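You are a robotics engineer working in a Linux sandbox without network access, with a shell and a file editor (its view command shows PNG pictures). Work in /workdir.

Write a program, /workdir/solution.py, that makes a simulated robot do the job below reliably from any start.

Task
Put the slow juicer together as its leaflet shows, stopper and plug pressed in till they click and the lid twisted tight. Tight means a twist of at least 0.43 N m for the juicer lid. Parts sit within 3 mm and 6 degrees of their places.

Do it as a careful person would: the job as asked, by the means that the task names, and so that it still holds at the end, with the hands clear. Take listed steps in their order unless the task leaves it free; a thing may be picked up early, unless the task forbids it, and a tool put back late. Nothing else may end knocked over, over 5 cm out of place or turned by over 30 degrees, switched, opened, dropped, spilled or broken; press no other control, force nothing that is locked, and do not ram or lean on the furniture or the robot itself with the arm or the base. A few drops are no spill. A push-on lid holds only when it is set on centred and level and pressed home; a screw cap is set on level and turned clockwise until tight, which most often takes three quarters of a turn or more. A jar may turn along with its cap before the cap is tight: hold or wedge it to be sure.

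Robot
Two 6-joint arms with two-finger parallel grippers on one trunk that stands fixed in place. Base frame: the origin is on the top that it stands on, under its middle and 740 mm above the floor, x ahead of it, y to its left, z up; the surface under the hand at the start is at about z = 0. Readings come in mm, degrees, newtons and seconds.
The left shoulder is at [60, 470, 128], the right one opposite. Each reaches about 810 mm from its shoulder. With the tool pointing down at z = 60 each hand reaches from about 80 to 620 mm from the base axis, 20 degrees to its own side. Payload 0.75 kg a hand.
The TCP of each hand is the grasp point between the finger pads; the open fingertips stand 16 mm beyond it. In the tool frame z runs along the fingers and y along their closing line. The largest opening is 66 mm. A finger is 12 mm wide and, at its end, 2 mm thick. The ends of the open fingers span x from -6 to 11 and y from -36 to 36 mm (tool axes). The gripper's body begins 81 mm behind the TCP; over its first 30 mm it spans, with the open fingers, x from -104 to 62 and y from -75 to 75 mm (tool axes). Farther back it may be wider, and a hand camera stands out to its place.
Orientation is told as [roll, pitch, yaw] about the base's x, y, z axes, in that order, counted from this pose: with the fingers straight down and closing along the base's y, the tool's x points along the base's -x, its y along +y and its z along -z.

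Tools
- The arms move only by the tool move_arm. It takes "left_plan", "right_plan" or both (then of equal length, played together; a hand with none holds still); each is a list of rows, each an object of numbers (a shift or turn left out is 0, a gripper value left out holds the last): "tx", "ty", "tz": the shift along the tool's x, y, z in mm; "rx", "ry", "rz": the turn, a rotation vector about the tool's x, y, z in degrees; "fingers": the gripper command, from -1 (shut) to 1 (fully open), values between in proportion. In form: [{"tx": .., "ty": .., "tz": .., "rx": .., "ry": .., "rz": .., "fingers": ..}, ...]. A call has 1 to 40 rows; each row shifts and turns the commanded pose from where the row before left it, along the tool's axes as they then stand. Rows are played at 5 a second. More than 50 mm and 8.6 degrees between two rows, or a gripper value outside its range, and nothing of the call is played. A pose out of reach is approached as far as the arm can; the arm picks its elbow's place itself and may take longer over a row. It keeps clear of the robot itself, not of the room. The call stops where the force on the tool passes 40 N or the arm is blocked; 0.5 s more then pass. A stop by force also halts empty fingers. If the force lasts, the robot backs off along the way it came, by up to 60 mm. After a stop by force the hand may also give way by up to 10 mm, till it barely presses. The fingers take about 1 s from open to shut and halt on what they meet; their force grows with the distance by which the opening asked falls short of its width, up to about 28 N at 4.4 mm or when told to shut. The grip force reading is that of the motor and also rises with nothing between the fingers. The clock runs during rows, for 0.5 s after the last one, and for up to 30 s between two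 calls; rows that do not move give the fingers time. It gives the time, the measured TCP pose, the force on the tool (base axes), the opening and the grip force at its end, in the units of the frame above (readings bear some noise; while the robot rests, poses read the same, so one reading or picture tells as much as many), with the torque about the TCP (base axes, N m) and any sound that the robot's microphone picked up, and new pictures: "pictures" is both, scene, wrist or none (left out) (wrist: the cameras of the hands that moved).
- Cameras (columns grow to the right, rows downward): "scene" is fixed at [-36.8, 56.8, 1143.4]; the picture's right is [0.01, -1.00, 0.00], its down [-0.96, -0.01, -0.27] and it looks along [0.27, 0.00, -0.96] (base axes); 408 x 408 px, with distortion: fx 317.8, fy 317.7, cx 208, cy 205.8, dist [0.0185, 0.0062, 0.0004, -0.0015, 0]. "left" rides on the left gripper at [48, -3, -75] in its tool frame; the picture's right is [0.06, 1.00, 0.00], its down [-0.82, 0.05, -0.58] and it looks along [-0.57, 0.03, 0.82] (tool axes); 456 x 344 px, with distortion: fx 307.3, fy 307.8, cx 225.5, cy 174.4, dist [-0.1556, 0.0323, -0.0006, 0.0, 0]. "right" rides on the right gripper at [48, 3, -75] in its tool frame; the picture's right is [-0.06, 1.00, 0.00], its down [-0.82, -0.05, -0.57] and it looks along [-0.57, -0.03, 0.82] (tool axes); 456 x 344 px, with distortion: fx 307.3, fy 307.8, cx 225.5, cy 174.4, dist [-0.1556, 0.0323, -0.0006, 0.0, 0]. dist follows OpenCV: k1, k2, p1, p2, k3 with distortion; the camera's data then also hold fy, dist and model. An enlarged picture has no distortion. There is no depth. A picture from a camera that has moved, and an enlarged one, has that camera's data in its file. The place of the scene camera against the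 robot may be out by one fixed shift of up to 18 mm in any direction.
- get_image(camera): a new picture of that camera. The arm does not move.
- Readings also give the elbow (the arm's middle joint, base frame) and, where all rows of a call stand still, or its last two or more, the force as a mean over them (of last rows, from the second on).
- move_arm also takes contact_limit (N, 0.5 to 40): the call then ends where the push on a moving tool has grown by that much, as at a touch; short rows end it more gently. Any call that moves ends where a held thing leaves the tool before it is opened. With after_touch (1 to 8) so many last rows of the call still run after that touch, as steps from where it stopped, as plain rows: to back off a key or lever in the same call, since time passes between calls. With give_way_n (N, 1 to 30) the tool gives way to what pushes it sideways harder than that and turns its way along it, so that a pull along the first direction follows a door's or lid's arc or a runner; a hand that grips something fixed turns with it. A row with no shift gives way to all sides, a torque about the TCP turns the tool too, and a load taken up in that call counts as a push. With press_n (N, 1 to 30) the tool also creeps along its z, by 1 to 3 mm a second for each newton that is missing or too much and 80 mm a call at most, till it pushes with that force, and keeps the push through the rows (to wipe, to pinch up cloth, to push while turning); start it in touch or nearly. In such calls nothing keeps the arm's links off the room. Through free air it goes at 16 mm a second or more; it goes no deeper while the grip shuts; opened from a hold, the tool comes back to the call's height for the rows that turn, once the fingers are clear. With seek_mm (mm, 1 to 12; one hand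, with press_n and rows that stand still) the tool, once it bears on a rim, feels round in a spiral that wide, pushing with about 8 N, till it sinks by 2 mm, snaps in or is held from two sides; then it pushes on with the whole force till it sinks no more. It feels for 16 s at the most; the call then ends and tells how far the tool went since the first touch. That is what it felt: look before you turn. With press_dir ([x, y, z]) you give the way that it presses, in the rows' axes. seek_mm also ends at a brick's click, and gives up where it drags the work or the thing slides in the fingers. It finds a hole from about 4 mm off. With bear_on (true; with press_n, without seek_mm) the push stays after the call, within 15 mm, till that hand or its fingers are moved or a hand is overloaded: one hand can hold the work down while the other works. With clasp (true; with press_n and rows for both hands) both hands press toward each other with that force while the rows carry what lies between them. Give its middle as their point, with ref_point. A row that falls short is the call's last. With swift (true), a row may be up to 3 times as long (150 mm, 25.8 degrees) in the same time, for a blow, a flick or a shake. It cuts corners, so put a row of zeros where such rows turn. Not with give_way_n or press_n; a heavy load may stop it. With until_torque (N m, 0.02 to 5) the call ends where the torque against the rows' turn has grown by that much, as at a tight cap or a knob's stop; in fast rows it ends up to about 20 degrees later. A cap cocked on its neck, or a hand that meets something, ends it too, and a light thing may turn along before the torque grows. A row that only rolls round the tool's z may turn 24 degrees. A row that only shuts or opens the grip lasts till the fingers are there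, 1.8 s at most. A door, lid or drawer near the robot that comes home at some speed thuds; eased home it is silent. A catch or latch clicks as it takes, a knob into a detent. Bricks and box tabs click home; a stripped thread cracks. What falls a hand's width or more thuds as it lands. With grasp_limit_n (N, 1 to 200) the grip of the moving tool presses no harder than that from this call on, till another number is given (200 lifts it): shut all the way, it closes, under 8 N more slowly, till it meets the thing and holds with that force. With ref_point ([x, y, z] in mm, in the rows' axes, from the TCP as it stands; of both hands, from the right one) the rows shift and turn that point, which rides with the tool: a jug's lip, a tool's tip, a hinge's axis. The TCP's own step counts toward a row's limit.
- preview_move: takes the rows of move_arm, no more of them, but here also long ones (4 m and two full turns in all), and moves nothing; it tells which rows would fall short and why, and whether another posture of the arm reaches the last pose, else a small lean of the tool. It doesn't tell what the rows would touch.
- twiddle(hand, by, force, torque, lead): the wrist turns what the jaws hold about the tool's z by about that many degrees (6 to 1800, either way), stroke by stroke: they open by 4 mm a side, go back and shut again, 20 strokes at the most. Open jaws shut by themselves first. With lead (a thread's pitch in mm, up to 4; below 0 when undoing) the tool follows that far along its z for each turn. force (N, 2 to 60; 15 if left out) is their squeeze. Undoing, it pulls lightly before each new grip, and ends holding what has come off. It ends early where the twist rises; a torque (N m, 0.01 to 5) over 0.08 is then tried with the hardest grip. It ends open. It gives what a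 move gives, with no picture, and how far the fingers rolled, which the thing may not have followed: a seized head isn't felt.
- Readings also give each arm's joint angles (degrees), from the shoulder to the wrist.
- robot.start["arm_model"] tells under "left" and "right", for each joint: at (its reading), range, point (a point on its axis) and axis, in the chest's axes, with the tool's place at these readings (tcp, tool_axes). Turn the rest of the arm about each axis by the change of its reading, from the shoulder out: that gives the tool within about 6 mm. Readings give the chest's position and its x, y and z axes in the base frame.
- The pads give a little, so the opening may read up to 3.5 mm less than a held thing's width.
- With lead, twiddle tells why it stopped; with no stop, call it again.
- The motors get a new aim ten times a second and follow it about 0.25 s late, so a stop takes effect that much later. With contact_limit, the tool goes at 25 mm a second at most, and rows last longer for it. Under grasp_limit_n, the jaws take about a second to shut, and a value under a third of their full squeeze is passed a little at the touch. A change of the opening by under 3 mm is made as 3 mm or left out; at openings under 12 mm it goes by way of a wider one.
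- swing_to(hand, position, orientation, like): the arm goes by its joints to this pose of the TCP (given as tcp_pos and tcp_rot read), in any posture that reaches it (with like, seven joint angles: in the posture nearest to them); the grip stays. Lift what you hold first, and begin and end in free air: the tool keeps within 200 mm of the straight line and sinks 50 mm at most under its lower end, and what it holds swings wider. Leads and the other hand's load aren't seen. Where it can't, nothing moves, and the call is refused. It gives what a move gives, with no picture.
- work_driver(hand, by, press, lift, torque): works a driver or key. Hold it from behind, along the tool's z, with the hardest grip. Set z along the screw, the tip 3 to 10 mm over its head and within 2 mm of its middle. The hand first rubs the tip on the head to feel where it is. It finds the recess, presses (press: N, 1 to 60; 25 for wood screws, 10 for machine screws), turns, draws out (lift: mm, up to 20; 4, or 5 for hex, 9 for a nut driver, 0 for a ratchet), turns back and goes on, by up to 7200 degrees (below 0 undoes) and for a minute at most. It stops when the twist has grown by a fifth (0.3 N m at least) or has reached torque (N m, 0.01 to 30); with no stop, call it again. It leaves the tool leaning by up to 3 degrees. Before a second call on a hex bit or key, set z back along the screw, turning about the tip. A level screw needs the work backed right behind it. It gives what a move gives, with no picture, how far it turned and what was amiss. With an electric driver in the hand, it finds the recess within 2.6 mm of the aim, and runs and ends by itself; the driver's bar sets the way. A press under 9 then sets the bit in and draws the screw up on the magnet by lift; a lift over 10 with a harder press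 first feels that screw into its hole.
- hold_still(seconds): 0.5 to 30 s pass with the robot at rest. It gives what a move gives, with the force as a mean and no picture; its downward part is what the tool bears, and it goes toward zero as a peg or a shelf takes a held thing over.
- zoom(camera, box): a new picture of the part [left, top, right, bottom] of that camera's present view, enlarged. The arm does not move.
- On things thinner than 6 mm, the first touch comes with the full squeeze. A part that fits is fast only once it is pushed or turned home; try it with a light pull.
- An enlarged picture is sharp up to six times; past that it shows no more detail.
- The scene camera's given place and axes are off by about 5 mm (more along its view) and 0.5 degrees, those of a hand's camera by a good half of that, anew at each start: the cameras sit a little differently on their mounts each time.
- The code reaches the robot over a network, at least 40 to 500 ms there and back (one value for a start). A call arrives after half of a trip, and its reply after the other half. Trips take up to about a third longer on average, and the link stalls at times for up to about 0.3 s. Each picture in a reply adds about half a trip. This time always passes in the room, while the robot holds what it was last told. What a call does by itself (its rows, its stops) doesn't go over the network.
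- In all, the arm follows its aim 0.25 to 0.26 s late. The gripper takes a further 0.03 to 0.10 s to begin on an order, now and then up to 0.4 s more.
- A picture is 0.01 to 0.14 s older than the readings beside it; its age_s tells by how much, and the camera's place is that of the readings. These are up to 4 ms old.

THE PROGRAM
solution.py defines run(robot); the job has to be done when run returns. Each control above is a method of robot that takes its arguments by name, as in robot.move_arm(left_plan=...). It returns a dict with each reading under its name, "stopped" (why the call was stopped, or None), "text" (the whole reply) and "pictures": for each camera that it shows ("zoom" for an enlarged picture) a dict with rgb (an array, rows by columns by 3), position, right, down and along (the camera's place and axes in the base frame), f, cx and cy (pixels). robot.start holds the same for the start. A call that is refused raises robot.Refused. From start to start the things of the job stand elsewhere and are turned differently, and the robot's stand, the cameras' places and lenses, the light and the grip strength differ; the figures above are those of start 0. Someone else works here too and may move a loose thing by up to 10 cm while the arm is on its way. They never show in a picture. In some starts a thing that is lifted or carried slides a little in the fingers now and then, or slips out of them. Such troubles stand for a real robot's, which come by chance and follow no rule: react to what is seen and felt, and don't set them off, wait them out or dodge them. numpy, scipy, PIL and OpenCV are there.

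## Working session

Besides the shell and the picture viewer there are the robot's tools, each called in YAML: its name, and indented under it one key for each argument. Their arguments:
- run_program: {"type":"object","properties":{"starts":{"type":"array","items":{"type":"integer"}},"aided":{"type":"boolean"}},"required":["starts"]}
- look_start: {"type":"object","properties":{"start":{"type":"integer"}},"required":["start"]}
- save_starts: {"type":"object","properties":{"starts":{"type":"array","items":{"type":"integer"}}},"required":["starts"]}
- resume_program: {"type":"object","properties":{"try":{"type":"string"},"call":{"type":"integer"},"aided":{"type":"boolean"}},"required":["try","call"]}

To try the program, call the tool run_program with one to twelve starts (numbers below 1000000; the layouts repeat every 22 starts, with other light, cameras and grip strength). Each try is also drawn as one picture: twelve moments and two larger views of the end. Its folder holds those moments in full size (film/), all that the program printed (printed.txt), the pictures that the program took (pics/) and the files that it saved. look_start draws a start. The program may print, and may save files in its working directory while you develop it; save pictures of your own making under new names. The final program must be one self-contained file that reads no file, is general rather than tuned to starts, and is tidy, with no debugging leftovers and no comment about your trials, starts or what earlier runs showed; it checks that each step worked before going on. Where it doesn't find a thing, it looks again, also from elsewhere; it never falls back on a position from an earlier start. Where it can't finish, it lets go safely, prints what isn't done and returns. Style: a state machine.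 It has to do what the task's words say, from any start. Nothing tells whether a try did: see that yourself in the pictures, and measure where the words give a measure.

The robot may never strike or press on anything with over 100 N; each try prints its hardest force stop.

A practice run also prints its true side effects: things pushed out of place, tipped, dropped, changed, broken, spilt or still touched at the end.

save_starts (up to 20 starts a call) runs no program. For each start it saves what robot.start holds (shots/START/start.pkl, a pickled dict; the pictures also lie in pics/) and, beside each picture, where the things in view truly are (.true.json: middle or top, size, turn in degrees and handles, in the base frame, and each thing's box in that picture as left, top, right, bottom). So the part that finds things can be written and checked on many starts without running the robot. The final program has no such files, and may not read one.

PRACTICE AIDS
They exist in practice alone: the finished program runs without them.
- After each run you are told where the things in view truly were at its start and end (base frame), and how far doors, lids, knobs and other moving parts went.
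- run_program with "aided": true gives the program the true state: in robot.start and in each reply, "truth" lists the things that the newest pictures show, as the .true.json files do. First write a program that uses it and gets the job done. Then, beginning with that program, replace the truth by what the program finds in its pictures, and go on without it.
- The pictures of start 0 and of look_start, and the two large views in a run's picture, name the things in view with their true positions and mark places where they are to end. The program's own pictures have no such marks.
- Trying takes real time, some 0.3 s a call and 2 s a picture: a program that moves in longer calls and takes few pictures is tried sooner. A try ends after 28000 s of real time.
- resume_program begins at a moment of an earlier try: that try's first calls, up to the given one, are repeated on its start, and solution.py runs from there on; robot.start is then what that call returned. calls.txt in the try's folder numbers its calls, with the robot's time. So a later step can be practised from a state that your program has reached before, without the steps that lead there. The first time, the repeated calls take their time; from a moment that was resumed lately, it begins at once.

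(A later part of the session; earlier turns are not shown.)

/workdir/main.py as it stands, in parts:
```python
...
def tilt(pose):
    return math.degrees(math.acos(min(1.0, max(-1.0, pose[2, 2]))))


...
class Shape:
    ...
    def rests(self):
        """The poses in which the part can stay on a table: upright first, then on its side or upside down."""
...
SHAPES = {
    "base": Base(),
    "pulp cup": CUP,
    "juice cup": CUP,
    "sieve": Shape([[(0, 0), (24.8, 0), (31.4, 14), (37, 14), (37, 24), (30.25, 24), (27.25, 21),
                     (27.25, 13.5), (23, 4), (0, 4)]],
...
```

run_program:
  starts: [1,4,6,8]
  aided: true

```text
start 1: the program ran to its end; ended at 2174 s after 621 calls; force stops 0; side effects: none; picture: runs/038_start1/film.png
truly, at the start (base frame, mm): juicer base middle [320.0, -70.0, 69.0], turned -90.0 degrees; juice cup middle [257.0, -351.0, 35.0], turned -74.0 degrees; pulp cup middle [257.0, -463.0, 35.0], turned 127.0 degrees; foam sieve middle [186.0, -211.0, 12.0], turned -83.0 degrees; juicer drum middle [475.0, 190.0, 25.0], turned -90.0 degrees; shaft seal middle [49.0, 126.0, 5.0], turned -8.0 degrees; wiper cage middle [423.0, -332.0, 28.0], turned -77.0 degrees; juice strainer middle [585.0, -383.0, 33.0], turned 179.0 degrees; juicer auger middle [529.0, -491.0, 35.0], turned 78.0 degrees; feed hopper middle [465.0, -131.0, 18.0], turned -85.0 degrees; food pusher middle [172.0, 96.0, 40.0], turned -153.0 degrees; drip stopper middle [192.0, -138.0, 11.0], turned -83.0 degrees; pulp plug middle [80.0, -243.0, 11.0], turned 125.0 degrees; juicer lid middle [275.0, 244.0, 46.0], turned -86.0 degrees; puzzle slider middle [325.0, 480.0, 14.0], turned -90.0 degrees; puzzle wheel middle [445.0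, 535.0, 11.0], turned -90.0 degrees
truly, at the end (base frame, mm): juicer base middle [320.0, -70.0, 69.0], turned -90.0 degrees; juice cup middle [321.0, 63.0, 47.0], turned -130.0 degrees; pulp cup middle [231.0, -573.0, 34.0], turned 163.0 degrees; foam sieve middle [323.0, 62.0, 80.0], turned -8.0 degrees; juicer drum middle [450.0, -78.0, 58.0], turned -102.0 degrees; shaft seal middle [49.0, 126.0, 5.0], turned -8.0 degrees; wiper cage middle [423.0, -332.0, 28.0], turned -77.0 degrees; juice strainer middle [585.0, -383.0, 33.0], turned 179.0 degrees; juicer auger middle [529.0, -491.0, 35.0], turned 78.0 degrees; feed hopper middle [497.0, -187.0, 18.0], turned -59.0 degrees; food pusher middle [172.0, 96.0, 40.0], turned -153.0 degrees; drip stopper middle [192.0, -138.0, 11.0], turned -83.0 degrees; pulp plug middle [80.0, -243.0, 11.0], turned 125.0 degrees; juicer lid middle [275.0, 244.0, 46.0], turned -86.0 degrees; locking bone middle [235.0, 565.0, 11.0], turned -90.0 degrees; puzzle slider middle [325.0, 565.0, 14.0], turned -90.0 degrees
carry: the right arm falls short
carry: the pulp cup doesn't show in the fingers
carry: the pulp cup doesn't show in the fingers
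put_aside: the pulp cup has to be taken anew
choose: no arm can take the pulp cup
choose: no arm can take the pulp cup
choose: no arm can take the pulp cup
choose: no arm can take the pulp cup
choose: no arm can take the pulp cup
carry: the right arm falls short
carry: the juice cup doesn't show in the fingers
carry: the juice cup doesn't show in the fingers
put_aside: the juice cup has to be taken anew
carry: the right arm falls short
carry: the sieve doesn't show in the fingers
carry: the sieve doesn't show in the fingers
put_aside: the sieve has to be taken anew
carry: made-up slip
recover: the left arm does not reach there
search: the drum is nowhere to be seen
inspect: the drum is not where it seemed to be
inspect: the drum is not where it seemed to be
search: the drum is nowhere to be seen
search: the drum is nowhere to be seen
search: the drum is nowhere to be seen
search: the drum is nowhere to be seen
Not done: the stopper is not in its place.
Not done: the plug is not in its place.
Not done: the seal is not in its place.
Not done: the cage is not in its place.
Not done: the strainer is not in its place.
Not done: the auger is not in its place.
Not done: the lid is not in its place.
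Not done: the hopper is not in its place.
Not done: the pusher is not in its place.

start 4: the program ran to its end; ended at 277 s after 160 calls; force stops 0; side effects: none; picture: runs/038_start4/film.png
truly, at the start (base frame, mm): juicer base middle [289.0, -67.0, 69.0], turned -87.0 degrees; juice cup middle [140.0, -271.0, 35.0], turned -119.0 degrees; pulp cup middle [340.0, -497.0, 35.0], turned 97.0 degrees; foam sieve middle [119.0, -164.0, 12.0], turned 83.0 degrees; juicer drum middle [454.0, 179.0, 25.0], turned -89.0 degrees; shaft seal middle [163.0, -9.0, 5.0], turned 30.0 degrees; wiper cage middle [320.0, -349.0, 28.0], turned -144.0 degrees; juice strainer middle [613.0, -373.0, 33.0], turned -140.0 degrees; juicer auger middle [475.0, -465.0, 35.0], turned -180.0 degrees; feed hopper middle [471.0, -191.0, 18.0], turned -91.0 degrees; food pusher middle [107.0, 53.0, 40.0], turned -22.0 degrees; drip stopper middle [409.0, -12.0, 11.0], turned 149.0 degrees; pulp plug middle [487.0, 20.0, 11.0], turned 94.0 degrees; juicer lid middle [191.0, 239.0, 46.0], turned -87.0 degrees; juicer leaflet middle [634.0, -70.0, 133.0], turned -90.0 degrees
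truly, at the end (base frame, mm): juicer base middle [289.0, -67.0, 69.0], turned -87.0 degrees; juice cup middle [189.0, 67.0, 33.0], turned -171.0 degrees; pulp cup middle [295.0, -199.0, 47.0], turned -61.0 degrees; foam sieve middle [119.0, -164.0, 12.0], turned 83.0 degrees; juicer drum middle [454.0, 179.0, 25.0], turned -89.0 degrees; shaft seal middle [163.0, -9.0, 5.0], turned 30.0 degrees; wiper cage middle [320.0, -349.0, 28.0], turned -144.0 degrees; juice strainer middle [613.0, -373.0, 33.0], turned -140.0 degrees; juicer auger middle [475.0, -465.0, 35.0], turned -180.0 degrees; feed hopper middle [471.0, -191.0, 18.0], turned -91.0 degrees; food pusher middle [95.0, 50.0, 40.0], turned -16.0 degrees; drip stopper middle [409.0, -12.0, 11.0], turned 149.0 degrees; pulp plug middle [487.0, 20.0, 11.0], turned 94.0 degrees; juicer lid middle [191.0, 239.0, 46.0], turned -87.0 degrees; puzzle board middle [310.0, 810.0, 33.0], turned -90.0 degrees; hiding cup middle [465.0, 840.0, 21.0], turned -90.0 degrees
carry: the right arm falls short
carry: the pulp cup doesn't show in the fingers
carry: the pulp cup doesn't show in the fingers
put_aside: the pulp cup has to be taken anew
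carry: the right arm falls short
carry: the juice cup doesn't show in the fingers
carry: the juice cup doesn't show in the fingers
recover: the right arm does not reach there
recover: the right arm does not reach there
recover: the right arm does not reach there
recover: the right arm does not reach there
recover: the right arm does not reach there
recover: the right arm does not reach there
Not done: the sieve is not in its place.
Not done: the drum is not in its place.
Not done: the stopper is not in its place.
Not done: the plug is not in its place.
Not done: the seal is not in its place.
Not done: the cage is not in its place.
Not done: the strainer is not in its place.
Not done: the auger is not in its place.
Not done: the lid is not in its place.
Not done: the hopper is not in its place.
Not done: the pusher is not in its place.

start 6: the program ran to its end; ended at 2149 s after 738 calls; force stops 0; side effects: none; picture: runs/038_start6/film.png
truly, at the start (base frame, mm): juicer base middle [308.0, -78.0, 69.0], turned -95.0 degrees; juice cup middle [243.0, -341.0, 35.0], turned -164.0 degrees; pulp cup middle [266.0, -469.0, 35.0], turned -45.0 degrees; foam sieve middle [73.0, -282.0, 12.0], turned 161.0 degrees; juicer drum middle [452.0, 251.0, 25.0], turned -89.0 degrees; shaft seal middle [168.0, 23.0, 5.0], turned 114.0 degrees; wiper cage middle [380.0, -338.0, 28.0], turned -90.0 degrees; juice strainer middle [582.0, -395.0, 33.0], turned 74.0 degrees; juicer auger middle [457.0, -447.0, 35.0], turned 132.0 degrees; feed hopper middle [463.0, -217.0, 18.0], turned -88.0 degrees; food pusher middle [461.0, -81.0, 40.0], turned -88.0 degrees; drip stopper middle [115.0, -6.0, 11.0], turned 151.0 degrees; pulp plug middle [77.0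, -107.0, 11.0], turned 120.0 degrees; juicer lid middle [231.0, 205.0, 46.0], turned 80.0 degrees; puzzle slider middle [325.0, 480.0, 14.0], turned -90.0 degrees; puzzle slider middle [325.0, 565.0, 14.0], turned -90.0 degrees
truly, at the end (base frame, mm): juicer base middle [308.0, -78.0, 69.0], turned -95.0 degrees; juice cup middle [316.0, 53.0, 47.0], turned -180.0 degrees; pulp cup middle [445.0, -702.0, 33.0], turned 133.0 degrees; foam sieve middle [314.0, 53.0, 80.0], turned 157.0 degrees; juicer drum middle [401.0, 9.0, 62.0], turned -75.0 degrees; shaft seal middle [168.0, 23.0, 5.0], turned 114.0 degrees; wiper cage middle [382.0, -337.0, 28.0], turned -89.0 degrees; juice strainer middle [582.0, -395.0, 33.0], turned 74.0 degrees; juicer auger middle [457.0, -447.0, 35.0], turned 132.0 degrees; feed hopper middle [463.0, -217.0, 18.0], turned -88.0 degrees; food pusher middle [461.0, -81.0, 40.0], turned -88.0 degrees; drip stopper middle [115.0, -6.0, 11.0], turned 151.0 degrees; pulp plug middle [77.0, -107.0, 11.0], turned 120.0 degrees; juicer lid middle [231.0, 205.0, 46.0], turned 80.0 degrees; feeder cover middle [150.0, -715.0, 15.0], turned -90.0 degrees; puzzle slider middle [325.0, 565.0, 14.0], turned -90.0 degrees
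carry: the right arm falls short
carry: the pulp cup doesn't show in the fingers
carry: the pulp cup doesn't show in the fingers
put_aside: the pulp cup has to be taken anew
inspect: the pulp cup is not where it seemed to be
choose: no arm can take the pulp cup
choose: no arm can take the pulp cup
inspect: the pulp cup is not where it seemed to be
choose: no arm can take the pulp cup
carry: the right arm falls short
carry: the juice cup doesn't show in the fingers
carry: the juice cup doesn't show in the fingers
put_aside: the juice cup has to be taken anew
carry: the right arm falls short
carry: the sieve doesn't show in the fingers
carry: the sieve doesn't show in the fingers
put_aside: the sieve has to be taken anew
carry: the left arm falls short
carry: the drum doesn't show in the fingers
carry: the drum doesn't show in the fingers
put_aside: the drum has to be taken anew
inspect: the drum is not where it seemed to be
inspect: the drum is not where it seemed to be
search: the drum is nowhere to be seen
search: the drum is nowhere to be seen
search: the drum is nowhere to be seen
Not done: the stopper is not in its place.
Not done: the plug is not in its place.
Not done: the seal is not in its place.
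Not done: the cage is not in its place.
Not done: the strainer is not in its place.
Not done: the auger is not in its place.
Not done: the lid is not in its place.
Not done: the hopper is not in its place.
Not done: the pusher is not in its place.

start 8: the program ran to its end; ended at 3161 s after 1649 calls; force stops 0; side effects: none; picture: runs/038_start8/film.png
truly, at the start (base frame, mm): juicer base middle [320.0, -70.0, 69.0], turned -90.0 degrees; juice cup middle [228.0, -385.0, 35.0], turned 12.0 degrees; pulp cup middle [264.0, -513.0, 35.0], turned 75.0 degrees; foam sieve middle [161.0, -211.0, 12.0], turned -107.0 degrees; juicer drum middle [475.0, 190.0, 25.0], turned -90.0 degrees; shaft seal middle [156.0, -124.0, 5.0], turned -175.0 degrees; wiper cage middle [354.0, -339.0, 28.0], turned -94.0 degrees; juice strainer middle [571.0, -400.0, 33.0], turned -117.0 degrees; juicer auger middle [404.0, -457.0, 35.0], turned 69.0 degrees; feed hopper middle [467.0, -40.0, 18.0], turned -77.0 degrees; food pusher middle [183.0, 13.0, 40.0], turned 69.0 degrees; drip stopper middle [212.0, -76.0, 11.0], turned 16.0 degrees; pulp plug middle [127.0, -343.0, 11.0], turned -26.0 degrees; juicer lid middle [136.0, 165.0, 46.0], turned -91.0 degrees; puzzle slider middle [325.0, 480.0, 14.0], turned -90.0 degrees; puzzle slider middle [325.0, 565.0, 14.0], turned -90.0 degrees
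truly, at the end (base frame, mm): 
carry: the right arm falls short
carry: the pulp cup doesn't show in the fingers
carry: the pulp cup doesn't show in the fingers
put_aside: the pulp cup has to be taken anew
grasp: the fingers meet something above the pulp cup
carry: the right arm falls short
carry: the juice cup doesn't show in the fingers
carry: the juice cup doesn't show in the fingers
put_aside: the juice cup has to be taken anew
carry: made-up slip
carry: the left arm falls short
carry: the drum doesn't show in the fingers
carry: the drum doesn't show in the fingers
put_aside: the drum has to be taken anew
carry: the left arm falls short
carry: the stopper doesn't show in the fingers
carry: the stopper doesn't show in the fingers
put_aside: the stopper has to be taken anew
carry: the right arm falls short
carry: the plug doesn't show in the fingers
carry: the plug doesn't show in the fingers
put_aside: the plug has to be taken anew
grasp: the fingers meet something above the plug
grasp: the fingers meet something above the plug
grasp: the right arm falls short
grasp: the fingers meet something above the plug
grasp: the right arm falls short
carry: the right arm falls short
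carry: the seal doesn't show in the fingers
carry: the seal doesn't show in the fingers
put_aside: the seal has to be taken anew
carry: the right arm falls short
carry: the cage doesn't show in the fingers
carry: the cage doesn't show in the fingers
put_aside: the cage has to be taken anew
carry: the right arm falls short
carry: the strainer doesn't show in the fingers
carry: the strainer doesn't show in the fingers
put_aside: the strainer has to be taken anew
carry: the right arm falls short
carry: the auger doesn't show in the fingers
carry: the auger doesn't show in the fingers
put_aside: the auger has to be taken anew
carry: the right arm falls short
carry: the lid doesn't show in the fingers
carry: the lid doesn't show in the fingers
put_aside: the lid has to be taken anew
carry: the right arm falls short
carry: the hopper doesn't show in the fingers
carry: the hopper doesn't show in the fingers
put_aside: the hopper has to be taken anew
choose: no arm can take the hopper
choose: no arm can take the hopper
choose: no arm can take the hopper
choose: no arm can take the hopper
choose: no arm can take the hopper
carry: the right arm falls short
carry: the pusher doesn't show in the fingers
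carry: the pusher doesn't show in the fingers
put_aside: the pusher has to be taken anew
```

```bash
cd /workdir; python tmp/b13.py runs/038_* | cut -c1-700
```

```text
## runs/038_start1
 !carry right arm falls short !carry pulp cup doesn't show in fingers !carry pulp cup doesn't show in fingers !put_aside pulp cup has to be taken anew i3(0.61 231 -573 z-18 t87/88) !choose no arm can take pulp cup i3(0.61 231 -573 z-18 t87/87) !choose no arm can take pulp cup i3(0.60 231 -573 z-18 t87/88) !choose no arm can take pulp cup i3(0.62 231 -573 z-18 t87/88) !choose no arm can take pulp cup i3(0.63 231 -573 z-18 t87/88) !choose no arm can take pulp cup GAVE UP pulp cup !carry right arm falls short !carry juice cup doesn't show in fingers !carry juice cup doesn't show in fingers !put_aside juice cup has to be taken anew i3(0.61 230 -219 z-5 t87/88) Rr50 i3(0.95 158 -210 z0 t0/0) !car
drum h231: !recover left arm does not reach there S !search drum is nowhere to be seen S i3(0.16 450 -78 z-38 t90/7 e139) !inspect drum is not where it seemed to be S i3(0.26 450 -78 z-38 t90/2 e131) !inspect drum is not where it seemed to be S !search drum is nowhere to be seen S !search drum is nowhere to be seen S !search drum is nowhere to be seen S !search drum is nowhere to be seen GAVE UP drum
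END t 2164 real 2399 calls 621 |base T[320 -70] z0 |pulp cup T[231 -573] z-18 tilt 87 |juice cup T[321 63] z12 |sieve T[323 62] z68 |drum T[450 -78] z-38 tilt 90 |stopper T[192 -138] z0 |plug T[80 -243] z0 |seal T[49 126] z0 |cage T[423 -332] z0 |strainer T[585 -383] z0 |auger T[529 -491] z0 |lid T[275 244] z0 |hopper T[497 -187] z0 |pusher T[172 96] z0
## runs/038_start4
 !carry right arm falls short !carry pulp cup doesn't show in fingers !carry pulp cup doesn't show in fingers !put_aside pulp cup has to be taken anew i3(0.63 355 -525 z-13 t87/87) Rr60 !carry right arm falls short !carry juice cup doesn't show in fingers !carry juice cup doesn't show in fingers !recover right arm does not reach there !recover right arm does not reach there !recover right arm does not reach there !recover right arm does not reach there !recover right arm does not reach there !recover right arm does not reach there GAVE UP juice cup
END t 277 real 338 calls 160 |base T[289 -67] z0 |pulp cup T[295 -199] z12 |juice cup T[189 67] z-12 tilt 87 |sieve T[119 -164] z0 |drum T[454 179] z0 |stopper T[409 -12] z0 |plug T[487 20] z0 |seal T[163 -9] z0 |cage T[320 -349] z0 |strainer T[613 -373] z0 |auger T[475 -465] z0 |lid T[191 239] z0 |hopper T[471 -191] z0 |pusher T[95 50] z0
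## runs/038_start6
 !carry right arm falls short !carry pulp cup doesn't show in fingers !carry pulp cup doesn't show in fingers !put_aside pulp cup has to be taken anew S i3(0.26 445 -702 z-12 t87/89 e534) !inspect pulp cup is not where it seemed to be S i3(0.30 445 -702 z-12 t87/90 e531) !choose no arm can take pulp cup S i3(0.29 445 -702 z-12 t87/90 e531) !choose no arm can take pulp cup S i3(0.27 445 -702 z-12 t87/90 e533) !inspect pulp cup is not where it seemed to be S i3(0.32 445 -702 z-12 t87/90 e526) !choose no arm can take pulp cup GAVE UP pulp cup i3(0.68 219 -338 z0 t0/0) !carry right arm falls short !carry juice cup doesn't show in fingers !carry juice cup doesn't show in fingers !put_aside juice 
END t 2139 real 2356 calls 738 |base T[308 -78] z0 |pulp cup T[445 -702] z-12 tilt 87 |juice cup T[316 53] z12 |sieve T[314 53] z68 |drum T[401 9] z-20 tilt 59 |stopper T[115 -6] z0 |plug T[77 -107] z0 |seal T[168 23] z0 |cage T[382 -337] z0 |strainer T[582 -395] z0 |auger T[457 -447] z0 |lid T[231 205] z0 |hopper T[463 -217] z0 |pusher T[461 -81] z0
## runs/038_start8
 !carry right arm falls short !carry pulp cup doesn't show in fingers !carry pulp cup doesn't show in fingers !put_aside pulp cup has to be taken anew i3(0.70 480 -356 z-10 t87/88) Rr60 !grasp fingers meet something above pulp cup Rr60 !carry right arm falls short !carry juice cup doesn't show in fingers !carry juice cup doesn't show in fingers !put_aside juice cup has to be taken anew i3(0.61 168 -303 z-11 t87/87) Rr40 i3(0.95 125 -157 z0 t0/0)
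sieve h177: S i3(0.82 240 34 z-11 t21/21) !carry left arm falls short !carry drum doesn't show in fingers !carry drum doesn't show in fingers !put_aside drum has to be taken anew i3(0.78 472 198 z0 t0/0) !carry left arm falls short !carry stopper doesn't show in fingers !carry stopper doesn't show in fingers !put_aside stopper has to be taken anew i3(0.63 214 -223 z-2 t90/89) Rr90 Rr50 i2(0.64 127 -343 z0 t0/0) !carry right arm falls short !carry plug doesn't show in fingers !carry plug doesn't show in fingers !put_aside plug has to be taken anew i2(0.56 170 -359 z0 t180/179) Rr135 !grasp fingers meet something above plug Rr135 !grasp fingers meet something above plug Rr135 !grasp right arm 
END t 3161 real 3147 calls 1649 |base T[320 -70] z0 |pulp cup T[320 -203] z12 |juice cup T[319 62] z12 |sieve T[320 63] z68 |drum T[320 -71] z105 |stopper T[322 7] z119 |plug T[170 -359] z0 tilt 180 |seal T[321 -70] z110 |cage T[320 -71] z110 |strainer T[321 -71] z110 |auger T[320 -70] z120 |lid T[320 -71] z145 |hopper T[490 -181] z-4 tilt 162 |pusher T[183 12] z0
```

```bash
cd /workdir; python tmp/b13.py runs/038_start8 runs/038_start1 | sed -e "s/ !carry [a-z]* arm falls short//g; s/ !carry [a-z ]* doesn't show in fingers//g; s/!put_aside \([a-z ]*\) has to be taken anew/\n\1:/g" | cut -c1-260 | grep -v "^END"; grep -A7 "== plug right lean 135" runs/038_start8/log.txt | grep -v "recover\|survey\|find" | cut -c1-170 | head -12; python - <<'EOF'
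from main import *
for n,s in SHAPES.items():
    if n not in('base','spouts'): print(n,[(round(tilt(r))) for r in s.rests()],end='; ')
EOF
```

```text
## runs/038_start8
 
pulp cup: i3(0.70 480 -356 z-10 t87/88) Rr60 !grasp fingers meet something above pulp cup Rr60 
juice cup: i3(0.61 168 -303 z-11 t87/87) Rr40 i3(0.95 125 -157 z0 t0/0)
sieve h177: S i3(0.82 240 34 z-11 t21/21) 
drum: i3(0.78 472 198 z0 t0/0) 
stopper: i3(0.63 214 -223 z-2 t90/89) Rr90 Rr50 i2(0.64 127 -343 z0 t0/0) 
plug: i2(0.56 170 -359 z0 t180/179) Rr135 !grasp fingers meet something above plug Rr135 !grasp fingers meet something above plug Rr135 !grasp right arm falls short Rr135 !grasp fingers meet something above plug Rr135 !grasp right arm falls short GAVE UP plug 
seal: i3(0.76 188 -99 z0 t0/1) 
cage: i3(0.70 349 -339 z0 t0/0) i3(0.69 533 -452 z0 t0/0) 
strainer: i3(0.54 442 -386 z-22 t77/76) Rr50 
auger: i2(0.67 415 -173 z0 t0/0) 
lid: i3(0.65 190 104 z0 t0/0) 
hopper: i3(0.86 490 -181 z-4 t162/180 e26) !choose no arm can take hopper i3(0.86 490 -181 z-4 t162/180 e25) !choose no arm can take hopper i3(0.86 490 -181 z-4 t162/180 e26) !choose no arm can take hopper i3(0.86 490 -181 z-4 t162/180 e26) !choose no arm can 
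pusher: i3(0.50 183 12 z0 t0/82 e251) Rl75 Rl40
## runs/038_start1
 
pulp cup: i3(0.61 231 -573 z-18 t87/88) !choose no arm can take pulp cup i3(0.61 231 -573 z-18 t87/87) !choose no arm can take pulp cup i3(0.60 231 -573 z-18 t87/88) !choose no arm can take pulp cup i3(0.62 231 -573 z-18 t87/88) !choose no arm can take pulp cu
juice cup: i3(0.61 230 -219 z-5 t87/88) Rr50 i3(0.95 158 -210 z0 t0/0) 
sieve: i3(0.96 143 -198 z0 t0/0)
drum h231: !recover left arm does not reach there S !search drum is nowhere to be seen S i3(0.16 450 -78 z-38 t90/7 e139) !inspect drum is not where it seemed to be S i3(0.26 450 -78 z-38 t90/2 e131) !inspect drum is not where it seemed to be S !search drum is
== plug right lean 135 cost 5.0 RELAY [204.4 -390.5]  call 681 t 1292 real 1337
  look plug  sup 0.86 seen 0.71 col 0.51 [1.6 -1.4 -1.6] at [170.9 -359.3] z20.2 tilt 179.9 T[170.0 -359.0] z0 tilt 180 yaw 161
  look plug  sup 0.79 seen 0.68 col 0.47 [-0.9 0.8 0.7] at [170.1 -358.2] z20.9 tilt 178.1 T[170.0 -359.0] z0 tilt 180 yaw 161
   [693] come_down [-0.4 -0.6 7.2] P -13/1.3 -9/-0.1 -18/14.5 -16/10.2 -2/7.3 32/7.2
 TROUBLE grasp the fingers meet something above the plug
== plug right lean 135 cost 5.8 RELAY [204.4 -390.5]  call 704 t 1343 real 1385
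  look plug  sup 0.92 seen 0.70 col 0.49 [1.0 0.4 -1.0] at [172.1 -360.2] z19.2 tilt 177.4 T[170.0 -359.0] z0 tilt 180 yaw 161
  look plug  sup 0.80 seen 0.70 col 0.44 [-2.2 2.1 2.1] at [169.3 -357.6] z21.3 tilt 178.5 T[170.0 -359.0] z0 tilt 180 yaw 161
   [715] come_down [-1.0 -1.0 10.9] P 35/3.2 25/-0.5 39/15.4 48/11.4 79/10.9
 TROUBLE grasp the fingers meet something above the plug
== plug right lean 135 cost 4.5 RELAY [204.4 -390.5]  call 725 t 1387 real 1428
  look plug  sup 0.93 seen 0.64 col 0.63 [-0.9 3.4 0.8] at [169.3 -357.3] z20.0 tilt 178.0 T[170.0 -359.0] z0 tilt 180 yaw 161
pulp cup [0, 180, 88]; juice cup [0, 180, 88]; sieve [0, 180, 90]; drum [0]; stopper [0, 180, 70, 90]; plug [0, 180, 70, 90]; seal [0, 180, 90]; cage [0, 96, 180]; strainer [0, 180, 77]; auger [0, 135, 180, 77]; lid [0, 92, 126, 180]; hopper [0, 180]; pusher [0, 180, 84]; 
```

```bash
cd /workdir; ls; wc -l src/*.py; cat build.sh
```

```text
__pycache__
brief.py
build.sh
cal1.py
cal2.py
cal3.py
dbg.py
dev.py
edge.py
edit.py
exp1.py
exp10.py
exp11.py
exp12.py
exp13.py
exp2.py
exp3.py
exp4.py
exp5.py
exp6.py
exp7.py
exp8.py
exp9.py
geo1.py
geo2.py
geo3.py
geo4.py
geo5.py
good
kin.py
lint.py
main.py
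mont.py
pics
runs
shots
solution.py
src
start0
t_base.py
t_col.py
t_col2.py
t_det.py
t_det2.py
t_drum.py
t_hold.py
t_look.py
t_mos.py
t_plan.py
t_route.py
t_sock.py
tmp
   93 src/a_maths.py
  226 src/b_shapes.py
  218 src/c_vision.py
  245 src/d_arm.py
  140 src/e_room.py
  229 src/f_parts.py
  183 src/g_scene.py
  577 src/h_job.py
 1911 total
#!/bin/bash
cd /workdir; cat src/*.py > main.py
```

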